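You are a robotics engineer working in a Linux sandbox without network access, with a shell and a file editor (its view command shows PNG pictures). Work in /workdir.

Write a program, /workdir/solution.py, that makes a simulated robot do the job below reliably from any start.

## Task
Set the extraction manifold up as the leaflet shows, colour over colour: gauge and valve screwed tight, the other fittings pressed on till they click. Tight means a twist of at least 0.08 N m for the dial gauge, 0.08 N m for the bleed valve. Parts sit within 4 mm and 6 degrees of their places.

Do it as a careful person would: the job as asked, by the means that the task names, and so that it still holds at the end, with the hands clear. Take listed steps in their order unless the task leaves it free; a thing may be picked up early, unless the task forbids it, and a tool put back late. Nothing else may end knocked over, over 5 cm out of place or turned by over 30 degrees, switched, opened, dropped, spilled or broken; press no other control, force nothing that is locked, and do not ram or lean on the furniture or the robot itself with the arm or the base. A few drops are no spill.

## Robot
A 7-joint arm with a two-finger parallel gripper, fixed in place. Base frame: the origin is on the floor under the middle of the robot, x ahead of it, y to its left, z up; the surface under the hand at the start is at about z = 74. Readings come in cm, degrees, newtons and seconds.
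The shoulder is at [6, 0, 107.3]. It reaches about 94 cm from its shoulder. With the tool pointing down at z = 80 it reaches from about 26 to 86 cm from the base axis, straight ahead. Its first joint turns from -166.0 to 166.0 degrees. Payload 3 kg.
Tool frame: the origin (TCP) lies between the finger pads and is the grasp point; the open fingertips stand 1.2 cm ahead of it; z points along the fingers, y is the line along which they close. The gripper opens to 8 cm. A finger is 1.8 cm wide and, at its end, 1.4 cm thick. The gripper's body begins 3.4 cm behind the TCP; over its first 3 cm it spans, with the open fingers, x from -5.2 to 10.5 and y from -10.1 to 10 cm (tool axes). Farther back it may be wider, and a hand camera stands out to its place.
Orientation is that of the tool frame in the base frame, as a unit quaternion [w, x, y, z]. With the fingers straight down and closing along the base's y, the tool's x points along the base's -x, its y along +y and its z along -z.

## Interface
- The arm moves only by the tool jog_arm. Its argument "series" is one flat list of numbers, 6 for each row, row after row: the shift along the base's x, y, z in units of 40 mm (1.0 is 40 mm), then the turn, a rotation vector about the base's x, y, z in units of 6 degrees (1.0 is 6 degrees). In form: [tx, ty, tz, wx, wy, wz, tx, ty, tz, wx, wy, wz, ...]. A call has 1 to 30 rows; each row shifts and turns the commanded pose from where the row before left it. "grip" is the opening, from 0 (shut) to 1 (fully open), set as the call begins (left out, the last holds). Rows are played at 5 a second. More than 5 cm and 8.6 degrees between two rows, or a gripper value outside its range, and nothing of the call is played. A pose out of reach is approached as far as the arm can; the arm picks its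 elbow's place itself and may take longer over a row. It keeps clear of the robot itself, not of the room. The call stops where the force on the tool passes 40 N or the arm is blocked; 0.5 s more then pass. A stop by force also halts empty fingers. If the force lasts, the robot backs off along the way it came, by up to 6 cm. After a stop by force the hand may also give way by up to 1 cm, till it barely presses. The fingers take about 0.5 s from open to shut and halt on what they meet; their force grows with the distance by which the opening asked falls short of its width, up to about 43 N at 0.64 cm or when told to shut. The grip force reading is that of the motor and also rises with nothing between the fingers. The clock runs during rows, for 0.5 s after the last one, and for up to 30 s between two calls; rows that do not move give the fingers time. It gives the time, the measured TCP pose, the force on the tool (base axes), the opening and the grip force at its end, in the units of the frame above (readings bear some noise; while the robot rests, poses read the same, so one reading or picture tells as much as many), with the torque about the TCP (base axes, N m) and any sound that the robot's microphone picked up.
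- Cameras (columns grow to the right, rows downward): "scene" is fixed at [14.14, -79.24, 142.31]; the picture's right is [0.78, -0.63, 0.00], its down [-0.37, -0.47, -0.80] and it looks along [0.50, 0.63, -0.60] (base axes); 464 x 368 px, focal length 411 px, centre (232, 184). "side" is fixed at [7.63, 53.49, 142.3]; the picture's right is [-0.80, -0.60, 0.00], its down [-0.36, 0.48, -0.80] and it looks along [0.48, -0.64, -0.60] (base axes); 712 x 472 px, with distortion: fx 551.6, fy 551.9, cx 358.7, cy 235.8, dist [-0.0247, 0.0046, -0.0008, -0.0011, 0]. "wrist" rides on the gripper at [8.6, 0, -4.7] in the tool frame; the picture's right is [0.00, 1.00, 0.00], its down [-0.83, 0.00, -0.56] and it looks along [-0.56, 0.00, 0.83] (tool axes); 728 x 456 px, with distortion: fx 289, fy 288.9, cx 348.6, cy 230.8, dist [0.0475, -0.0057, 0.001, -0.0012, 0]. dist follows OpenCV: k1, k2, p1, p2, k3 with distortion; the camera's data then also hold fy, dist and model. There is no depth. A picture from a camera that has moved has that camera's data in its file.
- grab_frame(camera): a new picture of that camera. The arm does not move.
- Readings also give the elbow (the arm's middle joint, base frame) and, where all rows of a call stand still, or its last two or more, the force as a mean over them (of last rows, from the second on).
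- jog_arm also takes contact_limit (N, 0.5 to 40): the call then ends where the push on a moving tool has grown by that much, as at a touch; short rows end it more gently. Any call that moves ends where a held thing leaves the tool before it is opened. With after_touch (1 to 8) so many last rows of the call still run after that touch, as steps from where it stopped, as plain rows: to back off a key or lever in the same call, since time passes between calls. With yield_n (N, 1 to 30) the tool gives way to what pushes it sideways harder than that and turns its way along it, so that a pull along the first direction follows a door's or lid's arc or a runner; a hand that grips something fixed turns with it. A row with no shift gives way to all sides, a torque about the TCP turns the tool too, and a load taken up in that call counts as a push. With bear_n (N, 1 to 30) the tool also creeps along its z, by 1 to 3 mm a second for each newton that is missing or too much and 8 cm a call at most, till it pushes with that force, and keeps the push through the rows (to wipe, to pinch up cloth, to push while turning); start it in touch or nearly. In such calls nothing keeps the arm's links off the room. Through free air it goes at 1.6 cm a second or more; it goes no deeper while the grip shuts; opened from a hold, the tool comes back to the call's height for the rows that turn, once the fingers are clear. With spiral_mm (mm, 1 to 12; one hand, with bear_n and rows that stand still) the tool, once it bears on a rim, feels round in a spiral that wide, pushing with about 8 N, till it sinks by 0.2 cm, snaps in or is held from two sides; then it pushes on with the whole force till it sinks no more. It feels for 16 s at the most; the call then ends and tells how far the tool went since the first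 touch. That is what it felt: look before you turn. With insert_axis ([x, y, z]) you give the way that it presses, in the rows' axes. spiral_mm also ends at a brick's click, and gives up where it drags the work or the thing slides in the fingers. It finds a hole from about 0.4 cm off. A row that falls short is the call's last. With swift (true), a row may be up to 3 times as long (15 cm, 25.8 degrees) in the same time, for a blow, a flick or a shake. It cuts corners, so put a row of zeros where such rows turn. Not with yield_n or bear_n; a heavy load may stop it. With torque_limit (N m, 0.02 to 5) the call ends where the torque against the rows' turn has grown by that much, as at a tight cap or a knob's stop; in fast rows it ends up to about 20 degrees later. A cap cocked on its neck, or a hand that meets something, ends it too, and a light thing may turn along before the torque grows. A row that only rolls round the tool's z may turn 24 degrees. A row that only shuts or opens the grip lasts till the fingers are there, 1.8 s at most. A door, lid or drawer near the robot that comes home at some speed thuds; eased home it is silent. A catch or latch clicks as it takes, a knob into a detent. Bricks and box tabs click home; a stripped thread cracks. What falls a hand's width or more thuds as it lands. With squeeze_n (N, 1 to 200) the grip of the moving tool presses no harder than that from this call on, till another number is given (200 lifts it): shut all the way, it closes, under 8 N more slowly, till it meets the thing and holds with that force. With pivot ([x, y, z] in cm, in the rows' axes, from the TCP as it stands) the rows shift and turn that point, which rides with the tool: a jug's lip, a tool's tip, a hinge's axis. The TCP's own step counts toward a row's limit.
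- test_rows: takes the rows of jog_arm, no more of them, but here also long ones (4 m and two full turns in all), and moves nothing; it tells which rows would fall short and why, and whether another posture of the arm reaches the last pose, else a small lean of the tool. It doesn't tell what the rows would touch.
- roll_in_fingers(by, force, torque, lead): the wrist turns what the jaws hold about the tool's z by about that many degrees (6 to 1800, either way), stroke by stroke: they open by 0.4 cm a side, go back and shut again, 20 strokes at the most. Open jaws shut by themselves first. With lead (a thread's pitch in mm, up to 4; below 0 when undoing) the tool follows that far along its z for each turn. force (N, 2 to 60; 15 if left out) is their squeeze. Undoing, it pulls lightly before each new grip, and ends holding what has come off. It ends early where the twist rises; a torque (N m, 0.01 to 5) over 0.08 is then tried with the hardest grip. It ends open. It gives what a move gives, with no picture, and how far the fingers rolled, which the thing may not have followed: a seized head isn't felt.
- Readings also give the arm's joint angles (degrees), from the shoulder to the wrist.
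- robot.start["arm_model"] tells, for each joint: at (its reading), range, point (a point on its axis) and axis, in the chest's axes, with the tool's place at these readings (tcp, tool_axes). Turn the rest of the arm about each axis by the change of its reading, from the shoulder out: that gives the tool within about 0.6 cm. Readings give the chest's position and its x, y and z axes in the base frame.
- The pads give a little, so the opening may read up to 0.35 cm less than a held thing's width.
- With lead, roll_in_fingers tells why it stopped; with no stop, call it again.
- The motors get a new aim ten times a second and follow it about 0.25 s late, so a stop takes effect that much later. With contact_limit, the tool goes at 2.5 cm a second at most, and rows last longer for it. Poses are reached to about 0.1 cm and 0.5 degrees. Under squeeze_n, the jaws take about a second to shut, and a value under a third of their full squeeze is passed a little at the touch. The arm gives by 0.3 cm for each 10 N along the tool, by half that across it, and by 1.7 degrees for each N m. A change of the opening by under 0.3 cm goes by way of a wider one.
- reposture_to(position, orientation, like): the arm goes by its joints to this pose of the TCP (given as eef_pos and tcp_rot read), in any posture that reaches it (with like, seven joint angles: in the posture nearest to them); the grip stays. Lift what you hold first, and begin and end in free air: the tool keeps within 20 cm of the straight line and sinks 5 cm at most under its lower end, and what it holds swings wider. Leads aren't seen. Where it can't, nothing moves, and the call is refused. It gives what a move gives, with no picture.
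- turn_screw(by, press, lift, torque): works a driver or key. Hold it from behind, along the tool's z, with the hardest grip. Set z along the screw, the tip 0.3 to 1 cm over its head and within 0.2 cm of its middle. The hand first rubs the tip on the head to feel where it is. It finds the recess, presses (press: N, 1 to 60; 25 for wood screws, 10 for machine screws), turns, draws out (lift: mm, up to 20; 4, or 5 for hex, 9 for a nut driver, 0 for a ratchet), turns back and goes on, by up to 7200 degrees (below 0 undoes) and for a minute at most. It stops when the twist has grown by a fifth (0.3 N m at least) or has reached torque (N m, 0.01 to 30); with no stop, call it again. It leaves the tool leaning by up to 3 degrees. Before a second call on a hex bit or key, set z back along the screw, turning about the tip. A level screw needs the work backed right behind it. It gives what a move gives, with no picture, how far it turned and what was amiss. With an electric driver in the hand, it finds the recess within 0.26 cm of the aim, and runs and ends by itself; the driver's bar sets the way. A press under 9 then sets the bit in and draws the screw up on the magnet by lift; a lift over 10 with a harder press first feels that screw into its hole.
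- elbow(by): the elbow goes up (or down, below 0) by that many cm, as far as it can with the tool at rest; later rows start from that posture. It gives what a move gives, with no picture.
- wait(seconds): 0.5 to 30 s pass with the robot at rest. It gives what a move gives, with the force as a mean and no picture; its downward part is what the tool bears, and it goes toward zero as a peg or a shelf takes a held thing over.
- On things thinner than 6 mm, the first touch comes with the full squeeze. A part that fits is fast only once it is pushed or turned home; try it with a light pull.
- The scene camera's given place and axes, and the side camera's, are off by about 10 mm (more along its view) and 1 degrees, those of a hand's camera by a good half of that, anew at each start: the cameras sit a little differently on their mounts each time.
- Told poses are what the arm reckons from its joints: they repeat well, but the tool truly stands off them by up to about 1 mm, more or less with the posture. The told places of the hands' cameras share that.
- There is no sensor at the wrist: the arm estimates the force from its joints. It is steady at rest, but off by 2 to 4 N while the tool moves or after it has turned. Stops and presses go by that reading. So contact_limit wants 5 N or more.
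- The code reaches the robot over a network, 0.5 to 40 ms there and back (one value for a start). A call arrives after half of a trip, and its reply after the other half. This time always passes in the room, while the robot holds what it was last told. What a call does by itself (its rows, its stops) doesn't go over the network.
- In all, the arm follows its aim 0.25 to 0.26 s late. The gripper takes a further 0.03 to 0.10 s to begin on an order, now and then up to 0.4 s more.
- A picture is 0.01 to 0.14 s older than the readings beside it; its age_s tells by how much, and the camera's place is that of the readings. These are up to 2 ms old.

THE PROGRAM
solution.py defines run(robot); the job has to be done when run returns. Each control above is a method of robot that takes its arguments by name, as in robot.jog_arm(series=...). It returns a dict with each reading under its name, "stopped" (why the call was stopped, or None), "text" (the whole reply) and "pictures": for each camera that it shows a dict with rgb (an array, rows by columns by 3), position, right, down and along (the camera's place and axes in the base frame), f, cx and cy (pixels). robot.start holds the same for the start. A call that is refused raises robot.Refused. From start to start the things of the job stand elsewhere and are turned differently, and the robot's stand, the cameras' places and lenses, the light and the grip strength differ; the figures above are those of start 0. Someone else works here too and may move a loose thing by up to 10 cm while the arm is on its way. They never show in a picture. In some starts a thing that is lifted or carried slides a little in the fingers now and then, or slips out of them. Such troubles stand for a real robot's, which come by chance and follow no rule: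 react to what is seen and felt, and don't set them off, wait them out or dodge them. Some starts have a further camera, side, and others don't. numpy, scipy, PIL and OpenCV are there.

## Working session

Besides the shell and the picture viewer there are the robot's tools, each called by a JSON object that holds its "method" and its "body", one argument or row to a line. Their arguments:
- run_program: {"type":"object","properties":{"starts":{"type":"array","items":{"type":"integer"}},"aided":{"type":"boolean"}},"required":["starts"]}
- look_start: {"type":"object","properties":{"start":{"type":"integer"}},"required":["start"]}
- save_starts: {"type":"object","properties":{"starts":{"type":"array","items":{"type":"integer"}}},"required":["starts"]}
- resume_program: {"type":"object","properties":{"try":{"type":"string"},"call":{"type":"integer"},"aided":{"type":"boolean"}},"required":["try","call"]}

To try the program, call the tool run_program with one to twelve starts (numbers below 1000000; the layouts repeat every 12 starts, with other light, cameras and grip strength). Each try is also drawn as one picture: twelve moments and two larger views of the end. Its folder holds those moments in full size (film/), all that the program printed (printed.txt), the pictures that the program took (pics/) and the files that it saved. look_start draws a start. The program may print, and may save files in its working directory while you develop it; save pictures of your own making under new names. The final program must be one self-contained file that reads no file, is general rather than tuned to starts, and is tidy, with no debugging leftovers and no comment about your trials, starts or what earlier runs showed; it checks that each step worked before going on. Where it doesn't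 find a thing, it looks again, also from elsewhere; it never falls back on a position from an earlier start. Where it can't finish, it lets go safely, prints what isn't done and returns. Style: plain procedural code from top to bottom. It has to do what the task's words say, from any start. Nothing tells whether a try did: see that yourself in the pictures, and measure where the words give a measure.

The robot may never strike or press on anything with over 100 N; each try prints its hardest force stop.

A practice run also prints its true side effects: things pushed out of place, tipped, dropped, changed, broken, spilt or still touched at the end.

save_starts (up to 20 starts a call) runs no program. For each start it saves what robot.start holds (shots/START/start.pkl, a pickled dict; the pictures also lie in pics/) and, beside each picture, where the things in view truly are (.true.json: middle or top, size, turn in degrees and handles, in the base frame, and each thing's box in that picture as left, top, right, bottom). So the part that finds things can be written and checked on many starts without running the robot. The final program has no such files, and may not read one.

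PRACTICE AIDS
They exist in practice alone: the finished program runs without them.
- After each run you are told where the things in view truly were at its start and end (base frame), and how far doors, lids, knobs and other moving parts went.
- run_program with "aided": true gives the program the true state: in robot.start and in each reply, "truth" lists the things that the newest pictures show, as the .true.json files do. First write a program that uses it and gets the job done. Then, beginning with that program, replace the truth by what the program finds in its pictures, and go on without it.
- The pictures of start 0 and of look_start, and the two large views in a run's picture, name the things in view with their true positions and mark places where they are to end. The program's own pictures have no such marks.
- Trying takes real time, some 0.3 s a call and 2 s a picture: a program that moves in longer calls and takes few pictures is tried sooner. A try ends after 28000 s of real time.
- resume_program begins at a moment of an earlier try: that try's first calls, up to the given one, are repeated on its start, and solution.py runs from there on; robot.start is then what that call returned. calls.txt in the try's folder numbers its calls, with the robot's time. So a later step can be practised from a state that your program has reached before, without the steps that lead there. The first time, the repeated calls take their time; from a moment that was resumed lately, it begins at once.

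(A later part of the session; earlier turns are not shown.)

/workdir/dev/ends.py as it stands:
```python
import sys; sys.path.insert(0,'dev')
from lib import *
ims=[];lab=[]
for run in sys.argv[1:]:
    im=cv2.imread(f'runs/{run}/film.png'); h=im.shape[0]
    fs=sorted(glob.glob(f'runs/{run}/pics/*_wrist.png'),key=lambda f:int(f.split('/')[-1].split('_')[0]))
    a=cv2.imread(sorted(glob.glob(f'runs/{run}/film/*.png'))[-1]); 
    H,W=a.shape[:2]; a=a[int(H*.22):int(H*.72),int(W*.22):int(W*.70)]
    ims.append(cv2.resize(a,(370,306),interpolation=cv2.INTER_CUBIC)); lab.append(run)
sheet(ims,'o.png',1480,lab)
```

{"method": "run_program", "body": {
  "starts": [9000,9001,9002,9003,9004,9005,9006,9007,9008,9009,9010,9011]
}}

```text
start 9000: the program ran to its end; ended at 1670 s after 692 calls; force stops 1, the hardest at 40 N; side effects: none; picture: runs/079_start9000/film.png
truly, at the start (base frame, cm): manifold tank middle [61.6, -10.1, 79.7], turned -110.0 degrees; collection rack middle [69.9, 18.8, 78.9], turned -88.0 degrees; tank gasket middle [56.4, 15.0, 74.5], turned -99.0 degrees; manifold lid middle [70.5, -36.2, 77.0], turned -108.0 degrees; red banded tube middle [85.6, 14.4, 78.9], turned -101.0 degrees; yellow banded tube middle [87.2, 23.1, 78.9], turned -101.0 degrees; green banded tube middle [84.8, 10.1, 78.9], turned -101.0 degrees; blue banded tube middle [86.4, 18.7, 78.9], turned -101.0 degrees; dial gauge middle [55.3, -33.6, 77.1], turned -113.0 degrees; bleed valve middle [52.3, -40.8, 76.9], turned -113.0 degrees; hose nipple middle [50.6, -44.8, 77.4], turned -113.0 degrees; port stopper middle [43.9, -46.8, 76.5], turned -113.0 degrees; port stopper middle [48.9, -48.9, 76.5], turned -113.0 degrees; red stopcock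 middle [48.6, -34.5, 77.2], turned -113.0 degrees; yellow stopcock middle [45.2, -42.6, 77.2], turned -113.0 degrees; green stopcock middle [50.3, -30.4, 77.2], turned -113.0 degrees
truly, at the end (base frame, cm): manifold tank middle [62.9, -6.6, 79.7], turned -110.0 degrees; collection rack middle [63.1, -6.5, 79.9], turned -110.0 degrees; tank gasket middle [63.0, -6.6, 85.3], turned -110.0 degrees; manifold lid middle [62.9, -6.6, 86.3], turned -110.0 degrees; red banded tube middle [62.7, -1.4, 79.7], turned -109.0 degrees; yellow banded tube middle [61.8, -4.3, 79.7], turned -98.0 degrees; green banded tube middle [60.7, -7.3, 79.7], turned -92.0 degrees; blue banded tube middle [59.5, -10.4, 79.7], turned -110.0 degrees; dial gauge middle [68.0, -0.8, 89.0], turned -104.0 degrees; bleed valve middle [64.4, -10.8, 88.8], turned -108.0 degrees; hose nipple middle [62.7, -15.5, 89.3], turned -110.0 degrees; port stopper middle [63.7, 1.6, 88.4], turned 160.0 degrees; port stopper middle [58.3, -13.5, 88.4], turned -110.0 degrees; red stopcock middle [62.2, -1.3, 89.1], turned -110.0 degrees; yellow stopcock middle [61.2, -4.3, 89.1], turned -110.0 degrees; green stopcock middle [60.1, -7.3, 89.1], turned -110.0 degrees
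Trouble: the lid slipped out of the fingers.
Trouble: the arm was stopped in row 2: the held thing left the tool; the commanded pose is now the measured one.
Trouble: the blue stopcock slipped out of the fingers.
Stopped: the blue stopcock could not be put in its place. Not done: blue stopcock, red cartridge, yellow cartridge, green cartridge, blue cartridge.

start 9001: the program ran to its end; ended at 919 s after 461 calls; force stops 0; side effects: none; picture: runs/079_start9001/film.png
truly, at the start (base frame, cm): manifold tank middle [54.4, -11.4, 79.7], turned -95.0 degrees; collection rack middle [69.3, 13.5, 78.9], turned -90.0 degrees; tank gasket middle [47.6, 17.5, 74.5], turned -102.0 degrees; manifold lid middle [69.1, -39.2, 77.0], turned -96.0 degrees; red banded tube middle [85.1, 14.2, 78.9], turned -95.0 degrees; yellow banded tube middle [85.9, 22.9, 78.9], turned -95.0 degrees; green banded tube middle [84.7, 9.8, 78.9], turned -95.0 degrees; blue banded tube middle [85.5, 18.5, 78.9], turned -95.0 degrees; dial gauge middle [57.9, -30.2, 77.1], turned -101.0 degrees; bleed valve middle [56.5, -37.8, 76.9], turned -101.0 degrees; hose nipple middle [55.6, -42.1, 77.4], turned -101.0 degrees; port stopper middle [49.5, -45.4, 76.5], turned -101.0 degrees; port stopper middle [54.8, -46.5, 76.5], turned -101.0 degrees; red stopcock middle [51.6, -32.4, 77.2], turned -101.0 degrees; yellow stopcock middle [49.9, -41.0, 77.2], turned -101.0 degrees; green stopcock middle [52.4, -28.1, 77.2], turned -101.0 degrees
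truly, at the end (base frame, cm): manifold tank middle [54.4, -11.4, 79.7], turned -96.0 degrees; collection rack middle [54.3, -11.3, 79.9], turned -96.0 degrees; tank gasket middle [54.4, -11.4, 85.3], turned -96.0 degrees; manifold lid middle [54.5, -11.5, 86.3], turned -96.0 degrees; red banded tube middle [52.8, -6.5, 79.7], turned -78.0 degrees; yellow banded tube middle [52.5, -9.6, 79.7], turned -76.0 degrees; green banded tube middle [52.2, -12.7, 79.7], turned -97.0 degrees; blue banded tube middle [51.9, -15.8, 79.7], turned -95.0 degrees; dial gauge middle [58.0, -4.6, 89.0], turned -178.0 degrees; bleed valve middle [56.9, -15.2, 88.8], turned -89.0 degrees; hose nipple middle [56.5, -20.1, 89.3], turned -95.0 degrees; port stopper middle [53.3, -3.3, 88.4], turned 175.0 degrees; port stopper middle [51.7, -19.3, 88.4], turned -96.0 degrees; red stopcock middle [52.5, -6.5, 89.1], turned -96.0 degrees; yellow stopcock middle [52.2, -9.7, 89.1], turned -96.0 degrees; green stopcock middle [51.9, -12.9, 89.1], turned -96.0 degrees

start 9002: the program ran to its end; ended at 934 s after 471 calls; force stops 0; side effects: none; picture: runs/079_start9002/film.png
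truly, at the start (base frame, cm): manifold tank middle [59.5, -10.9, 79.7], turned -74.0 degrees; collection rack middle [69.2, 14.8, 78.9], turned -90.0 degrees; tank gasket middle [55.1, 19.0, 74.5], turned -102.0 degrees; manifold lid middle [70.8, -39.0, 77.0], turned -94.0 degrees; red banded tube middle [83.9, 11.1, 78.9], turned -84.0 degrees; yellow banded tube middle [83.0, 19.9, 78.9], turned -84.0 degrees; green banded tube middle [84.3, 6.7, 78.9], turned -84.0 degrees; blue banded tube middle [83.4, 15.5, 78.9], turned -84.0 degrees; dial gauge middle [49.2, -28.7, 77.1], turned -71.0 degrees; bleed valve middle [51.7, -36.1, 76.9], turned -71.0 degrees; hose nipple middle [53.1, -40.3, 77.4], turned -71.0 degrees; port stopper middle [49.4, -46.2, 76.5], turned -71.0 degrees; port stopper middle [54.5, -44.4, 76.5], turned -71.0 degrees; red stopcock middle [44.8, -33.8, 77.2], turned -71.0 degrees; yellow stopcock middle [47.6, -42.1, 77.2], turned -71.0 degrees; green stopcock middle [43.4, -29.6, 77.2], turned -71.0 degrees
truly, at the end (base frame, cm): manifold tank middle [59.5, -10.9, 79.7], turned -74.0 degrees; collection rack middle [59.6, -10.8, 79.9], turned -74.0 degrees; tank gasket middle [59.6, -10.8, 85.3], turned -74.0 degrees; manifold lid middle [59.5, -11.0, 86.3], turned -74.0 degrees; red banded tube middle [56.4, -6.8, 79.7], turned -74.0 degrees; yellow banded tube middle [57.2, -9.7, 79.7], turned -74.0 degrees; green banded tube middle [58.0, -12.8, 79.7], turned -31.0 degrees; blue banded tube middle [59.1, -15.9, 79.7], turned -73.0 degrees; dial gauge middle [60.2, -3.3, 89.0], turned 133.0 degrees; bleed valve middle [63.1, -13.5, 88.8], turned -67.0 degrees; hose nipple middle [64.5, -18.3, 89.3], turned -74.0 degrees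; port stopper middle [55.4, -3.8, 88.4], turned -164.0 degrees; port stopper middle [59.7, -19.2, 88.4], turned -74.0 degrees; red stopcock middle [55.9, -7.0, 89.1], turned -75.0 degrees; yellow stopcock middle [56.7, -10.1, 89.1], turned -74.0 degrees; green stopcock middle [57.6, -13.2, 89.1], turned -74.0 degrees

start 9003: the program ran to its end; ended at 890 s after 454 calls; force stops 0; side effects: none; picture: runs/079_start9003/film.png
truly, at the start (base frame, cm): manifold tank middle [59.6, -10.2, 79.7], turned -94.0 degrees; collection rack middle [68.4, 15.3, 78.9], turned -88.0 degrees; tank gasket middle [43.1, 10.4, 74.5], turned -94.0 degrees; manifold lid middle [67.9, -38.7, 77.0], turned -114.0 degrees; red banded tube middle [86.0, 16.9, 78.9], turned -71.0 degrees; yellow banded tube middle [83.0, 25.1, 78.9], turned -71.0 degrees; green banded tube middle [87.5, 12.7, 78.9], turned -71.0 degrees; blue banded tube middle [84.5, 21.0, 78.9], turned -71.0 degrees; dial gauge middle [52.6, -28.2, 77.1], turned -102.0 degrees; bleed valve middle [50.9, -35.8, 76.9], turned -102.0 degrees; hose nipple middle [50.0, -40.1, 77.4], turned -102.0 degrees; port stopper middle [43.8, -43.3, 76.5], turned -102.0 degrees; port stopper middle [49.1, -44.4, 76.5], turned -102.0 degrees; red stopcock middle [46.2, -30.3, 77.2], turned -102.0 degrees; yellow stopcock middle [44.3, -38.9, 77.2], turned -102.0 degrees; green stopcock middle [47.1, -26.0, 77.2], turned -102.0 degrees
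truly, at the end (base frame, cm): manifold tank middle [59.7, -10.2, 79.7], turned -94.0 degrees; collection rack middle [59.7, -10.0, 79.9], turned -94.0 degrees; tank gasket middle [59.7, -10.1, 85.3], turned -94.0 degrees; manifold lid middle [59.6, -10.1, 86.3], turned -94.0 degrees; red banded tube middle [58.1, -5.2, 79.7], turned -93.0 degrees; yellow banded tube middle [57.8, -8.3, 79.7], turned -94.0 degrees; green banded tube middle [57.6, -11.4, 79.7], turned -93.0 degrees; blue banded tube middle [57.4, -14.7, 79.7], turned -95.0 degrees; dial gauge middle [63.0, -3.1, 89.0], turned -178.0 degrees; bleed valve middle [62.2, -13.7, 88.8], turned 132.0 degrees; hose nipple middle [61.8, -18.7, 89.3], turned -94.0 degrees; port stopper middle [58.2, -2.0, 88.4], turned 176.0 degrees; port stopper middle [57.1, -17.9, 88.4], turned -94.0 degrees; red stopcock middle [57.6, -5.1, 89.1], turned -94.0 degrees; yellow stopcock middle [57.3, -8.3, 89.1], turned -94.0 degrees; green stopcock middle [57.1, -11.5, 89.1], turned -94.0 degrees

start 9004: the program ran to its end; ended at 1349 s after 658 calls; force stops 0; side effects: none; picture: runs/079_start9004/film.png
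truly, at the start (base frame, cm): manifold tank middle [56.8, -9.4, 79.7], turned -70.0 degrees; collection rack middle [68.5, 17.8, 78.9], turned -93.0 degrees; tank gasket middle [52.9, 16.8, 74.5], turned -73.0 degrees; manifold lid middle [69.6, -37.5, 77.0], turned -117.0 degrees; red banded tube middle [86.1, 16.2, 78.9], turned -77.0 degrees; yellow banded tube middle [84.1, 24.8, 78.9], turned -77.0 degrees; green banded tube middle [87.1, 11.9, 78.9], turned -77.0 degrees; blue banded tube middle [85.1, 20.5, 78.9], turned -77.0 degrees; dial gauge middle [54.9, -29.9, 77.1], turned -103.0 degrees; bleed valve middle [53.1, -37.5, 76.9], turned -103.0 degrees; hose nipple middle [52.1, -41.8, 77.4], turned -103.0 degrees; port stopper middle [45.8, -44.8, 76.5], turned -103.0 degrees; port stopper middle [51.1, -46.1, 76.5], turned -103.0 degrees; red stopcock middle [48.5, -31.9, 77.2], turned -103.0 degrees; yellow stopcock middle [46.4, -40.5, 77.2], turned -103.0 degrees; green stopcock middle [49.5, -27.6, 77.2], turned -103.0 degrees
truly, at the end (base frame, cm): manifold tank middle [56.8, -9.4, 79.7], turned -70.0 degrees; collection rack middle [56.8, -9.3, 79.9], turned -70.0 degrees; tank gasket middle [56.6, -9.4, 85.3], turned -70.0 degrees; manifold lid middle [64.2, -5.5, 83.1], turned 18.0 degrees; red banded tube middle [53.4, -5.5, 79.7], turned -70.0 degrees; yellow banded tube middle [54.4, -8.4, 79.7], turned -71.0 degrees; green banded tube middle [55.5, -11.4, 79.7], turned -70.0 degrees; blue banded tube middle [56.5, -14.4, 79.7], turned -71.0 degrees; dial gauge middle [61.2, -3.5, 90.5], turned -68.0 degrees; bleed valve middle [67.3, -1.6, 82.0], turned 31.0 degrees; hose nipple middle [70.5, -0.6, 78.3], turned 18.0 degrees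; port stopper middle [61.8, -8.4, 90.7], turned -72.0 degrees; port stopper middle [71.1, -5.5, 78.1], turned 18.0 degrees; red stopcock middle [64.3, -8.1, 88.6], turned 18.0 degrees; yellow stopcock middle [66.2, -7.5, 86.1], turned 19.0 degrees; green stopcock middle [68.0, -6.9, 83.6], turned 18.0 degrees
Trouble: the gasket slipped out of the fingers.
Trouble: the arm was stopped in row 1: the held thing left the tool; the commanded pose is now the measured one.
Trouble: the green cartridge is not seen in its place.
Trouble: the lid is nowhere to be seen.
Trouble: the lid is nowhere to be seen.
Trouble: the lid is nowhere to be seen.
Trouble: the lid is nowhere to be seen.
Trouble: the lid is nowhere to be seen.
Trouble: the lid is nowhere to be seen.
Trouble: the lid is nowhere to be seen.
Trouble: the lid is nowhere to be seen.
Trouble: the lid is nowhere to be seen.
Stopped: the blue cartridge could not be put in its place. Not done: blue cartridge.

start 9005: the program ran to its end; ended at 898 s after 463 calls; force stops 0; side effects: none; picture: runs/079_start9005/film.png
truly, at the start (base frame, cm): manifold tank middle [58.2, -11.5, 79.7], turned -109.0 degrees; collection rack middle [69.1, 16.1, 78.9], turned -100.0 degrees; tank gasket middle [44.4, 15.9, 74.5], turned -84.0 degrees; manifold lid middle [71.4, -38.6, 77.0], turned -92.0 degrees; red banded tube middle [86.0, 13.3, 78.9], turned -77.0 degrees; yellow banded tube middle [84.0, 21.9, 78.9], turned -77.0 degrees; green banded tube middle [87.0, 9.0, 78.9], turned -77.0 degrees; blue banded tube middle [85.0, 17.6, 78.9], turned -77.0 degrees; dial gauge middle [58.3, -31.2, 77.1], turned -111.0 degrees; bleed valve middle [55.5, -38.5, 76.9], turned -111.0 degrees;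 hose nipple middle [53.9, -42.6, 77.4], turned -111.0 degrees; port stopper middle [47.3, -44.7, 76.5], turned -111.0 degrees; port stopper middle [52.3, -46.7, 76.5], turned -111.0 degrees; red stopcock middle [51.7, -32.2, 77.2], turned -111.0 degrees; yellow stopcock middle [48.5, -40.4, 77.2], turned -111.0 degrees; green stopcock middle [53.3, -28.2, 77.2], turned -111.0 degrees
truly, at the end (base frame, cm): manifold tank middle [58.2, -11.5, 79.7], turned -109.0 degrees; collection rack middle [58.3, -11.4, 79.9], turned -109.0 degrees; tank gasket middle [58.2, -11.4, 85.3], turned -109.0 degrees; manifold lid middle [58.3, -11.5, 86.3], turned -109.0 degrees; red banded tube middle [58.0, -6.3, 79.7], turned -109.0 degrees; yellow banded tube middle [56.9, -9.3, 79.7], turned -109.0 degrees; green banded tube middle [56.0, -12.2, 79.7], turned -108.0 degrees; blue banded tube middle [54.9, -15.4, 79.7], turned -109.0 degrees; dial gauge middle [63.2, -5.6, 89.0], turned 166.0 degrees; bleed valve middle [59.8, -15.6, 88.8], turned -101.0 degrees; hose nipple middle [58.2, -20.4, 89.3], turned -109.0 degrees; port stopper middle [59.0, -3.3, 88.4], turned 161.0 degrees; port stopper middle [53.7, -18.4, 88.4], turned -109.0 degrees; red stopcock middle [57.5, -6.2, 89.1], turned -109.0 degrees; yellow stopcock middle [56.5, -9.2, 89.1], turned -109.0 degrees; green stopcock middle [55.4, -12.2, 89.1], turned -109.0 degrees
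Trouble: the fingers did not get round the green tube.

start 9006: the program ran to its end; ended at 892 s after 454 calls; force stops 1, the hardest at 40 N; side effects: none; picture: runs/079_start9006/film.png
truly, at the start (base frame, cm): manifold tank middle [56.7, -11.1, 79.7], turned -62.0 degrees; collection rack middle [67.9, 16.5, 78.9], turned -90.0 degrees; tank gasket middle [50.4, 18.9, 74.5], turned -90.0 degrees; manifold lid middle [74.3, -34.6, 77.0], turned -89.0 degrees; red banded tube middle [85.2, 16.8, 78.9], turned -80.0 degrees; yellow banded tube middle [83.7, 25.5, 78.9], turned -80.0 degrees; green banded tube middle [86.0, 12.5, 78.9], turned -80.0 degrees; blue banded tube middle [84.5, 21.1, 78.9], turned -80.0 degrees; dial gauge middle [59.4, -32.6, 77.1], turned -89.0 degrees; bleed valve middle [59.6, -40.4, 76.9], turned -89.0 degrees; hose nipple middle [59.7, -44.8, 77.4], turned -89.0 degrees; port stopper middle [54.3, -49.3, 76.5], turned -89.0 degrees; port stopper middle [59.7, -49.2, 76.5], turned -89.0 degrees; red stopcock middle [53.7, -36.1, 77.2], turned -89.0 degrees; yellow stopcock middle [53.8, -44.9, 77.2], turned -89.0 degrees; green stopcock middle [53.6, -31.7, 77.2], turned -89.0 degrees
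truly, at the end (base frame, cm): manifold tank middle [56.7, -11.1, 79.7], turned -62.0 degrees; collection rack middle [56.8, -10.9, 79.9], turned -62.0 degrees; tank gasket middle [56.8, -11.1, 85.3], turned -62.0 degrees; manifold lid middle [56.8, -11.2, 86.3], turned -62.0 degrees; red banded tube middle [52.8, -7.7, 79.7], turned -61.0 degrees; yellow banded tube middle [54.3, -10.5, 79.7], turned -62.0 degrees; green banded tube middle [55.8, -13.2, 79.7], turned -20.0 degrees; blue banded tube middle [57.2, -16.1, 79.7], turned -61.0 degrees; dial gauge middle [55.9, -3.5, 89.0], turned -145.0 degrees; bleed valve middle [60.9, -12.8, 88.8], turned -56.0 degrees; hose nipple middle [63.3, -17.2, 89.3], turned -62.0 degrees; port stopper middle [51.3, -5.1, 88.4], turned -152.0 degrees; port stopper middle [58.9, -19.1, 88.4], turned -62.0 degrees; red stopcock middle [52.4, -8.1, 89.1], turned -62.0 degrees; yellow stopcock middle [53.9, -10.9, 89.1], turned -62.0 degrees; green stopcock middle [55.5, -13.7, 89.1], turned -62.0 degrees

start 9007: the program ran to its end; ended at 917 s after 453 calls; force stops 1, the hardest at 40 N; side effects: none; picture: runs/079_start9007/film.png
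truly, at the start (base frame, cm): manifold tank middle [55.8, -10.0, 79.7], turned -110.0 degrees; collection rack middle [69.5, 16.3, 78.9], turned -82.0 degrees; tank gasket middle [56.7, 14.5, 74.5], turned -91.0 degrees; manifold lid middle [71.9, -28.9, 77.0], turned -92.0 degrees; red banded tube middle [85.0, 15.1, 78.9], turned -97.0 degrees; yellow banded tube middle [86.1, 23.8, 78.9], turned -97.0 degrees; green banded tube middle [84.5, 10.7, 78.9], turned -97.0 degrees; blue banded tube middle [85.6, 19.4, 78.9], turned -97.0 degrees; dial gauge middle [54.5, -31.8, 77.1], turned -88.0 degrees; bleed valve middle [54.7, -39.6, 76.9], turned -88.0 degrees; hose nipple middle [54.9, -44.0, 77.4], turned -88.0 degrees; port stopper middle [49.6, -48.6, 76.5], turned -88.0 degrees; port stopper middle [55.0, -48.4, 76.5], turned -88.0 degrees; red stopcock middle [48.8, -35.4, 77.2], turned -88.0 degrees; yellow stopcock middle [49.1, -44.2, 77.2], turned -88.0 degrees; green stopcock middle [48.6, -31.0, 77.2], turned -88.0 degrees
truly, at the end (base frame, cm): manifold tank middle [55.9, -10.0, 79.7], turned -110.0 degrees; collection rack middle [56.0, -10.0, 79.9], turned -110.0 degrees; tank gasket middle [55.9, -10.0, 85.3], turned -110.0 degrees; manifold lid middle [55.9, -10.1, 86.3], turned -110.0 degrees; red banded tube middle [55.8, -4.9, 79.7], turned -92.0 degrees; yellow banded tube middle [54.8, -7.7, 79.7], turned -110.0 degrees; green banded tube middle [53.7, -10.7, 79.7], turned -56.0 degrees; blue banded tube middle [52.6, -13.8, 79.7], turned -123.0 degrees; dial gauge middle [61.0, -4.3, 89.0], turned 167.0 degrees; bleed valve middle [57.4, -14.3, 88.8], turned -103.0 degrees; hose nipple middle [55.7, -19.0, 89.3], turned -110.0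 degrees; port stopper middle [56.8, -1.9, 88.4], turned 160.0 degrees; port stopper middle [51.3, -17.0, 88.4], turned -110.0 degrees; red stopcock middle [55.3, -4.8, 89.1], turned -110.0 degrees; yellow stopcock middle [54.2, -7.8, 89.1], turned -110.0 degrees; green stopcock middle [53.1, -10.8, 89.1], turned -110.0 degrees

start 9008: the program ran to its end; ended at 885 s after 456 calls; force stops 0; side effects: none; picture: runs/079_start9008/film.png
truly, at the start (base frame, cm): manifold tank middle [61.6, -10.0, 79.7], turned -63.0 degrees; collection rack middle [68.3, 14.1, 78.9], turned -86.0 degrees; tank gasket middle [55.1, 18.2, 74.5], turned -85.0 degrees; manifold lid middle [64.9, -38.9, 77.0], turned -92.0 degrees; red banded tube middle [86.8, 12.6, 78.9], turned -78.0 degrees; yellow banded tube middle [84.9, 21.2, 78.9], turned -78.0 degrees; green banded tube middle [87.7, 8.3, 78.9], turned -78.0 degrees; blue banded tube middle [85.8, 16.9, 78.9], turned -78.0 degrees; dial gauge middle [49.4, -27.2, 77.1], turned -81.0 degrees; bleed valve middle [50.5, -34.9, 76.9], turned -81.0 degrees; hose nipple middle [51.2, -39.3, 77.4], turned -81.0 degrees; port stopper middle [46.5, -44.4, 76.5], turned -81.0 degrees; port stopper middle [51.8, -43.6, 76.5], turned -81.0 degrees; red stopcock middle [44.1, -31.4, 77.2], turned -81.0 degrees; yellow stopcock middle [45.4, -40.1, 77.2], turned -81.0 degrees; green stopcock middle [43.5, -27.1, 77.2], turned -81.0 degrees
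truly, at the end (base frame, cm): manifold tank middle [61.6, -10.0, 79.7], turned -63.0 degrees; collection rack middle [61.6, -9.8, 79.9], turned -63.0 degrees; tank gasket middle [61.7, -10.0, 85.3], turned -63.0 degrees; manifold lid middle [61.7, -10.0, 86.3], turned -63.0 degrees; red banded tube middle [57.8, -6.5, 79.7], turned -63.0 degrees; yellow banded tube middle [59.1, -9.4, 79.7], turned -63.0 degrees; green banded tube middle [60.6, -12.1, 79.7], turned -64.0 degrees; blue banded tube middle [62.0, -14.9, 79.7], turned -46.0 degrees; dial gauge middle [60.9, -2.3, 89.0], turned -59.0 degrees; bleed valve middle [65.8, -11.7, 88.8], turned -55.0 degrees; hose nipple middle [68.1, -16.2, 89.3], turned -63.0 degrees; port stopper middle [56.3, -3.8, 88.4], turned -152.0 degrees; port stopper middle [63.6, -18.0, 88.4], turned -63.0 degrees; red stopcock middle [57.4, -6.9, 89.1], turned -62.0 degrees; yellow stopcock middle [58.8, -9.7, 89.1], turned -63.0 degrees; green stopcock middle [60.3, -12.5, 89.1], turned -63.0 degrees

start 9009: the program ran to its end; ended at 1048 s after 521 calls; force stops 0; side effects: none; picture: runs/079_start9009/film.png
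truly, at the start (base frame, cm): manifold tank middle [55.7, -9.8, 79.7], turned -94.0 degrees; collection rack middle [69.9, 9.8, 78.9], turned -90.0 degrees; tank gasket middle [55.3, 15.7, 74.5], turned -88.0 degrees; manifold lid middle [64.8, -39.4, 77.0], turned -86.0 degrees; red banded tube middle [84.1, 15.5, 78.9], turned -88.0 degrees; yellow banded tube middle [83.8, 24.3, 78.9], turned -88.0 degrees; green banded tube middle [84.3, 11.1, 78.9], turned -88.0 degrees; blue banded tube middle [84.0, 19.9, 78.9], turned -88.0 degrees; dial gauge middle [53.6, -27.7, 77.1], turned -108.0 degrees; bleed valve middle [51.1, -35.1, 76.9], turned -108.0 degrees; hose nipple middle [49.8, -39.3, 77.4], turned -108.0 degrees; port stopper middle [43.3, -41.8, 76.5], turned -108.0 degrees; port stopper middle [48.4, -43.5, 76.5], turned -108.0 degrees; red stopcock middle [47.0, -29.1, 77.2], turned -108.0 degrees; yellow stopcock middle [44.2, -37.5, 77.2], turned -108.0 degrees; green stopcock middle [48.4, -25.0, 77.2], turned -108.0 degrees
truly, at the end (base frame, cm): manifold tank middle [55.7, -9.8, 79.7], turned -94.0 degrees; collection rack middle [55.8, -9.7, 79.9], turned -94.0 degrees; tank gasket middle [55.6, -9.8, 85.3], turned -94.0 degrees; manifold lid middle [55.6, -9.9, 86.3], turned -94.0 degrees; red banded tube middle [54.1, -4.8, 79.7], turned -93.0 degrees; yellow banded tube middle [53.9, -7.9, 79.7], turned -94.0 degrees; green banded tube middle [53.7, -11.0, 79.7], turned -95.0 degrees; blue banded tube middle [53.4, -14.3, 79.7], turned -94.0 degrees; dial gauge middle [58.9, -2.9, 89.0], turned 164.0 degrees; bleed valve middle [58.1, -13.5, 88.8], turned -98.0 degrees; hose nipple middle [57.7, -18.5, 89.3], turned -96.0 degrees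; port stopper middle [54.2, -1.7, 88.4], turned 176.0 degrees; port stopper middle [53.0, -17.7, 88.4], turned -94.0 degrees; red stopcock middle [53.5, -4.9, 89.1], turned -94.0 degrees; yellow stopcock middle [53.3, -8.1, 89.1], turned -94.0 degrees; green stopcock middle [53.0, -11.3, 89.1], turned -94.0 degrees
Trouble: the gauge slipped out of the fingers.

start 9010: the program ran to its end; ended at 883 s after 458 calls; force stops 0; side effects: none; picture: runs/079_start9010/film.png
truly, at the start (base frame, cm): manifold tank middle [61.6, -9.6, 79.7], turned -100.0 degrees; collection rack middle [69.9, 13.5, 78.9], turned -91.0 degrees; tank gasket middle [53.8, 15.4, 74.5], turned -92.0 degrees; manifold lid middle [70.2, -35.1, 77.0], turned -85.0 degrees; red banded tube middle [85.3, 12.7, 78.9], turned -118.0 degrees; yellow banded tube middle [89.5, 20.5, 78.9], turned -118.0 degrees; green banded tube middle [83.2, 8.8, 78.9], turned -118.0 degrees; blue banded tube middle [87.4, 16.6, 78.9], turned -118.0 degrees; dial gauge middle [43.5, -16.0, 77.1], turned -67.0 degrees; bleed valve middle [46.5, -23.2, 76.9], turned -67.0 degrees; hose nipple middle [48.2, -27.2, 77.4], turned -67.0 degrees; port stopper middle [44.9, -33.4, 76.5], turned -67.0 degrees; port stopper middle [49.9, -31.3, 76.5], turned -67.0 degrees; red stopcock middle [39.5, -21.3, 77.2], turned -67.0 degrees; yellow stopcock middle [42.8, -29.5, 77.2], turned -67.0 degrees; green stopcock middle [37.8, -17.3, 77.2], turned -67.0 degrees
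truly, at the end (base frame, cm): manifold tank middle [61.6, -9.6, 79.7], turned -100.0 degrees; collection rack middle [61.7, -9.5, 79.9], turned -100.0 degrees; tank gasket middle [61.6, -9.5, 85.3], turned -100.0 degrees; manifold lid middle [61.7, -9.7, 86.3], turned -100.0 degrees; red banded tube middle [60.6, -4.5, 79.7], turned -99.0 degrees; yellow banded tube middle [60.1, -7.6, 79.7], turned -140.0 degrees; green banded tube middle [59.6, -10.7, 79.7], turned -99.0 degrees; blue banded tube middle [58.9, -13.9, 79.7], turned -117.0 degrees; dial gauge middle [65.6, -3.1, 89.0], turned -92.0 degrees; bleed valve middle [63.9, -13.5, 88.8], turned -89.0 degrees; hose nipple middle [63.1, -18.5, 89.3], turned -100.0 degrees; port stopper middle [61.0, -1.5, 88.4], turned -173.0 degrees; port stopper middle [58.4, -17.3, 88.4], turned -99.0 degrees; red stopcock middle [60.1, -4.6, 89.1], turned -99.0 degrees; yellow stopcock middle [59.6, -7.7, 89.1], turned -99.0 degrees; green stopcock middle [59.0, -10.9, 89.1], turned -100.0 degrees

start 9011: the program ran to its end; ended at 889 s after 454 calls; force stops 0; side effects: none; picture: runs/079_start9011/film.png
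truly, at the start (base frame, cm): manifold tank middle [62.4, -9.2, 79.7], turned -111.0 degrees; collection rack middle [71.7, 16.7, 78.9], turned -94.0 degrees; tank gasket middle [57.6, 15.9, 74.5], turned -86.0 degrees; manifold lid middle [62.3, -40.4, 77.0], turned -98.0 degrees; red banded tube middle [87.8, 15.3, 78.9], turned -80.0 degrees; yellow banded tube middle [86.3, 23.9, 78.9], turned -80.0 degrees; green banded tube middle [88.6, 10.9, 78.9], turned -80.0 degrees; blue banded tube middle [87.0, 19.6, 78.9], turned -80.0 degrees; dial gauge middle [48.0, -25.0, 77.1], turned -97.0 degrees; bleed valve middle [47.0, -32.7, 76.9], turned -97.0 degrees; hose nipple middle [46.5, -37.1, 77.4], turned -97.0 degrees; port stopper middle [40.7, -40.9, 76.5], turned -97.0 degrees; port stopper middle [46.0, -41.5, 76.5], turned -97.0 degrees; red stopcock middle [41.8, -27.7, 77.2], turned -97.0 degrees; yellow stopcock middle [40.7, -36.4, 77.2], turned -97.0 degrees; green stopcock middle [42.3, -23.3, 77.2], turned -97.0 degrees
truly, at the end (base frame, cm): manifold tank middle [62.4, -9.2, 79.7], turned -111.0 degrees; collection rack middle [62.6, -9.1, 79.9], turned -111.0 degrees; tank gasket middle [62.5, -9.1, 85.3], turned -111.0 degrees; manifold lid middle [62.5, -9.3, 86.3], turned -111.0 degrees; red banded tube middle [62.5, -4.0, 79.7], turned -111.0 degrees; yellow banded tube middle [61.3, -6.9, 79.7], turned -111.0 degrees; green banded tube middle [60.2, -9.8, 79.7], turned -111.0 degrees; blue banded tube middle [59.1, -12.8, 79.7], turned -110.0 degrees; dial gauge middle [67.7, -3.6, 89.0], turned 167.0 degrees; bleed valve middle [63.9, -13.4, 88.8], turned -105.0 degrees; hose nipple middle [62.1, -18.1, 89.3], turned -112.0 degrees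; port stopper middle [63.5, -1.1, 88.4], turned 159.0 degrees; port stopper middle [57.7, -16.0, 88.4], turned -111.0 degrees; red stopcock middle [62.0, -3.9, 89.1], turned -111.0 degrees; yellow stopcock middle [60.8, -6.9, 89.1], turned -111.0 degrees; green stopcock middle [59.7, -9.9, 89.1], turned -111.0 degrees
```

```bash
cd /workdir && cmp solution.py dev/solution_079.py && echo same && timeout 30 python3 dev/ends.py $(ls runs | grep '^079_') && grep -i -n "stop" runs/079_start9006/calls.txt runs/079_start9007/calls.txt runs/079_start9000/calls.txt | head
```

```text
same
```

View /workdir/o.png

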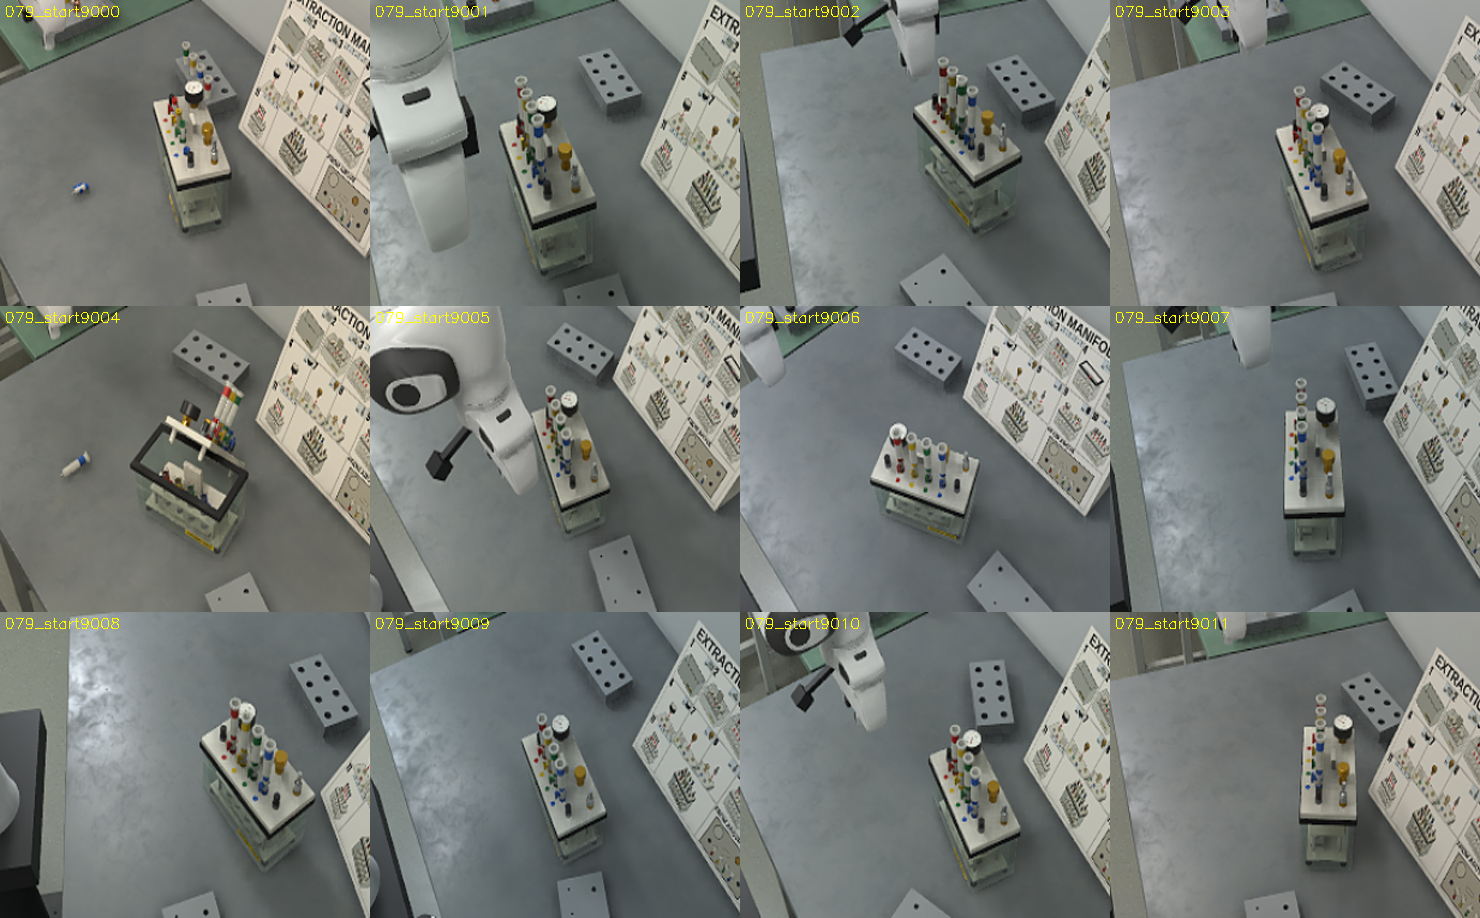

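View /workdir/runs/079_start9004/film.png

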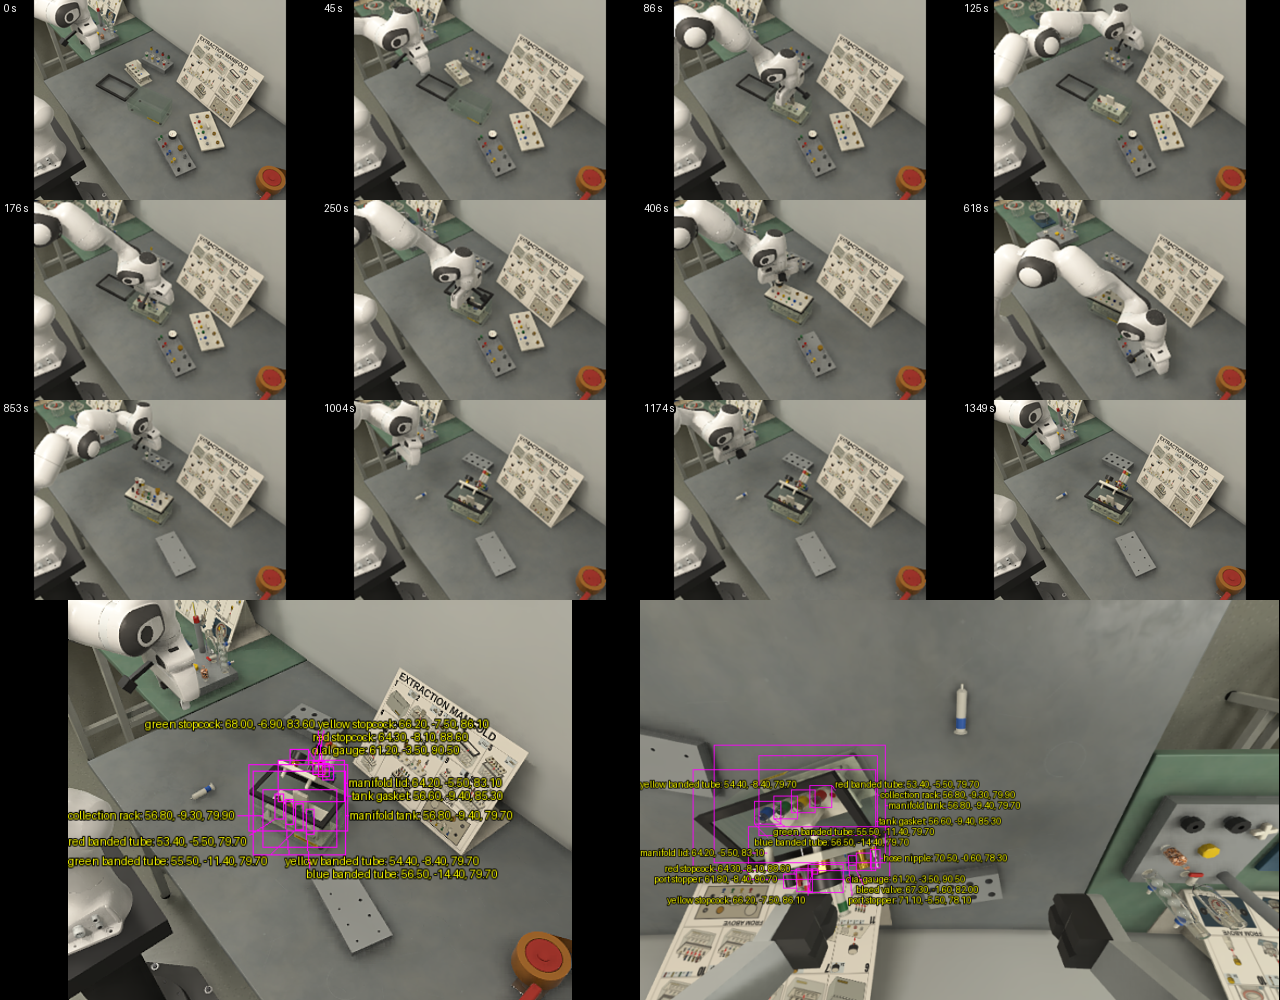

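View /workdir/runs/079_start9000/film.png

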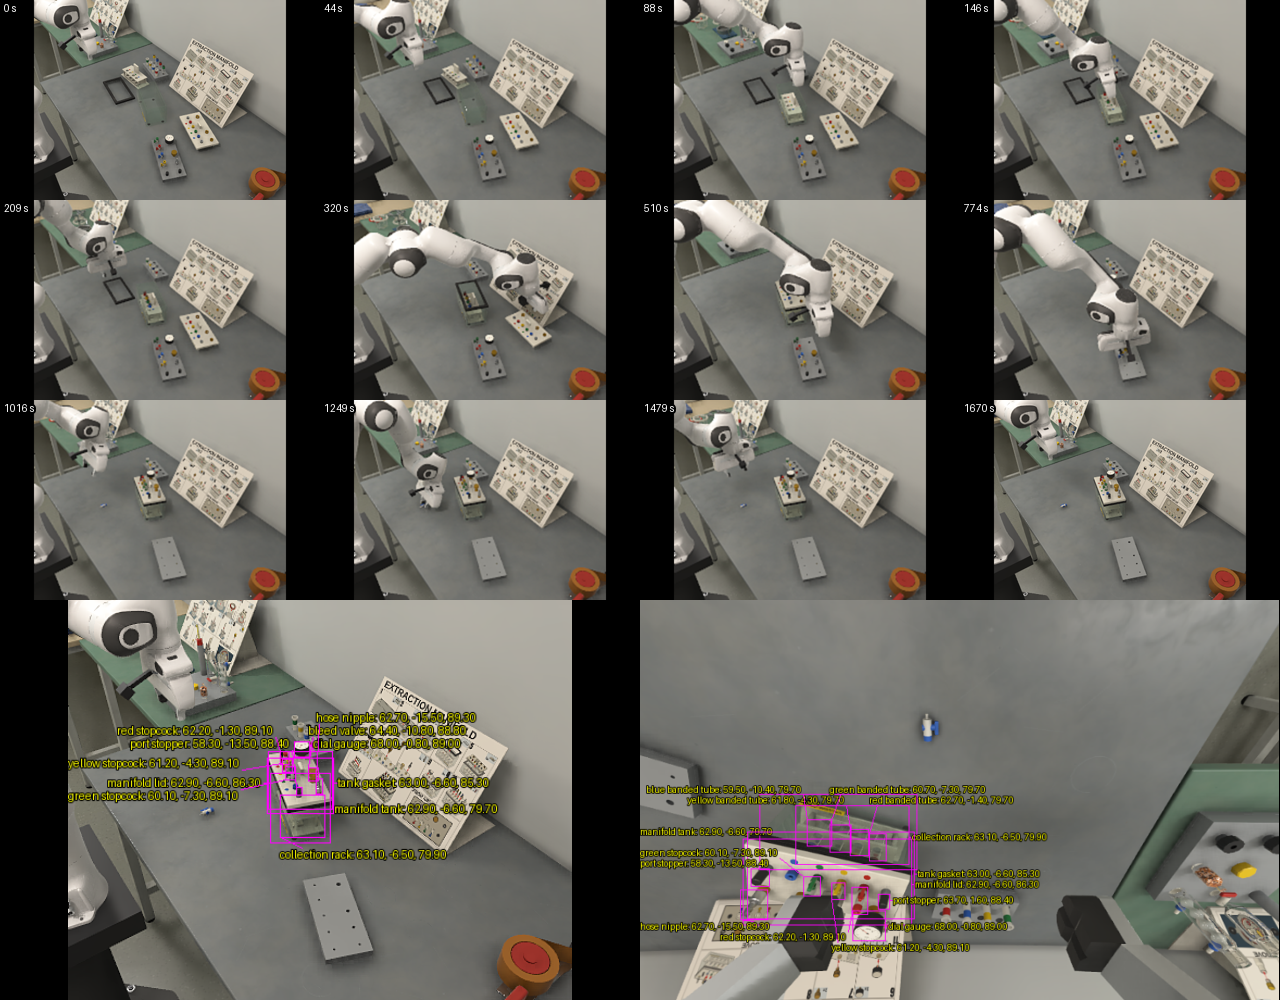

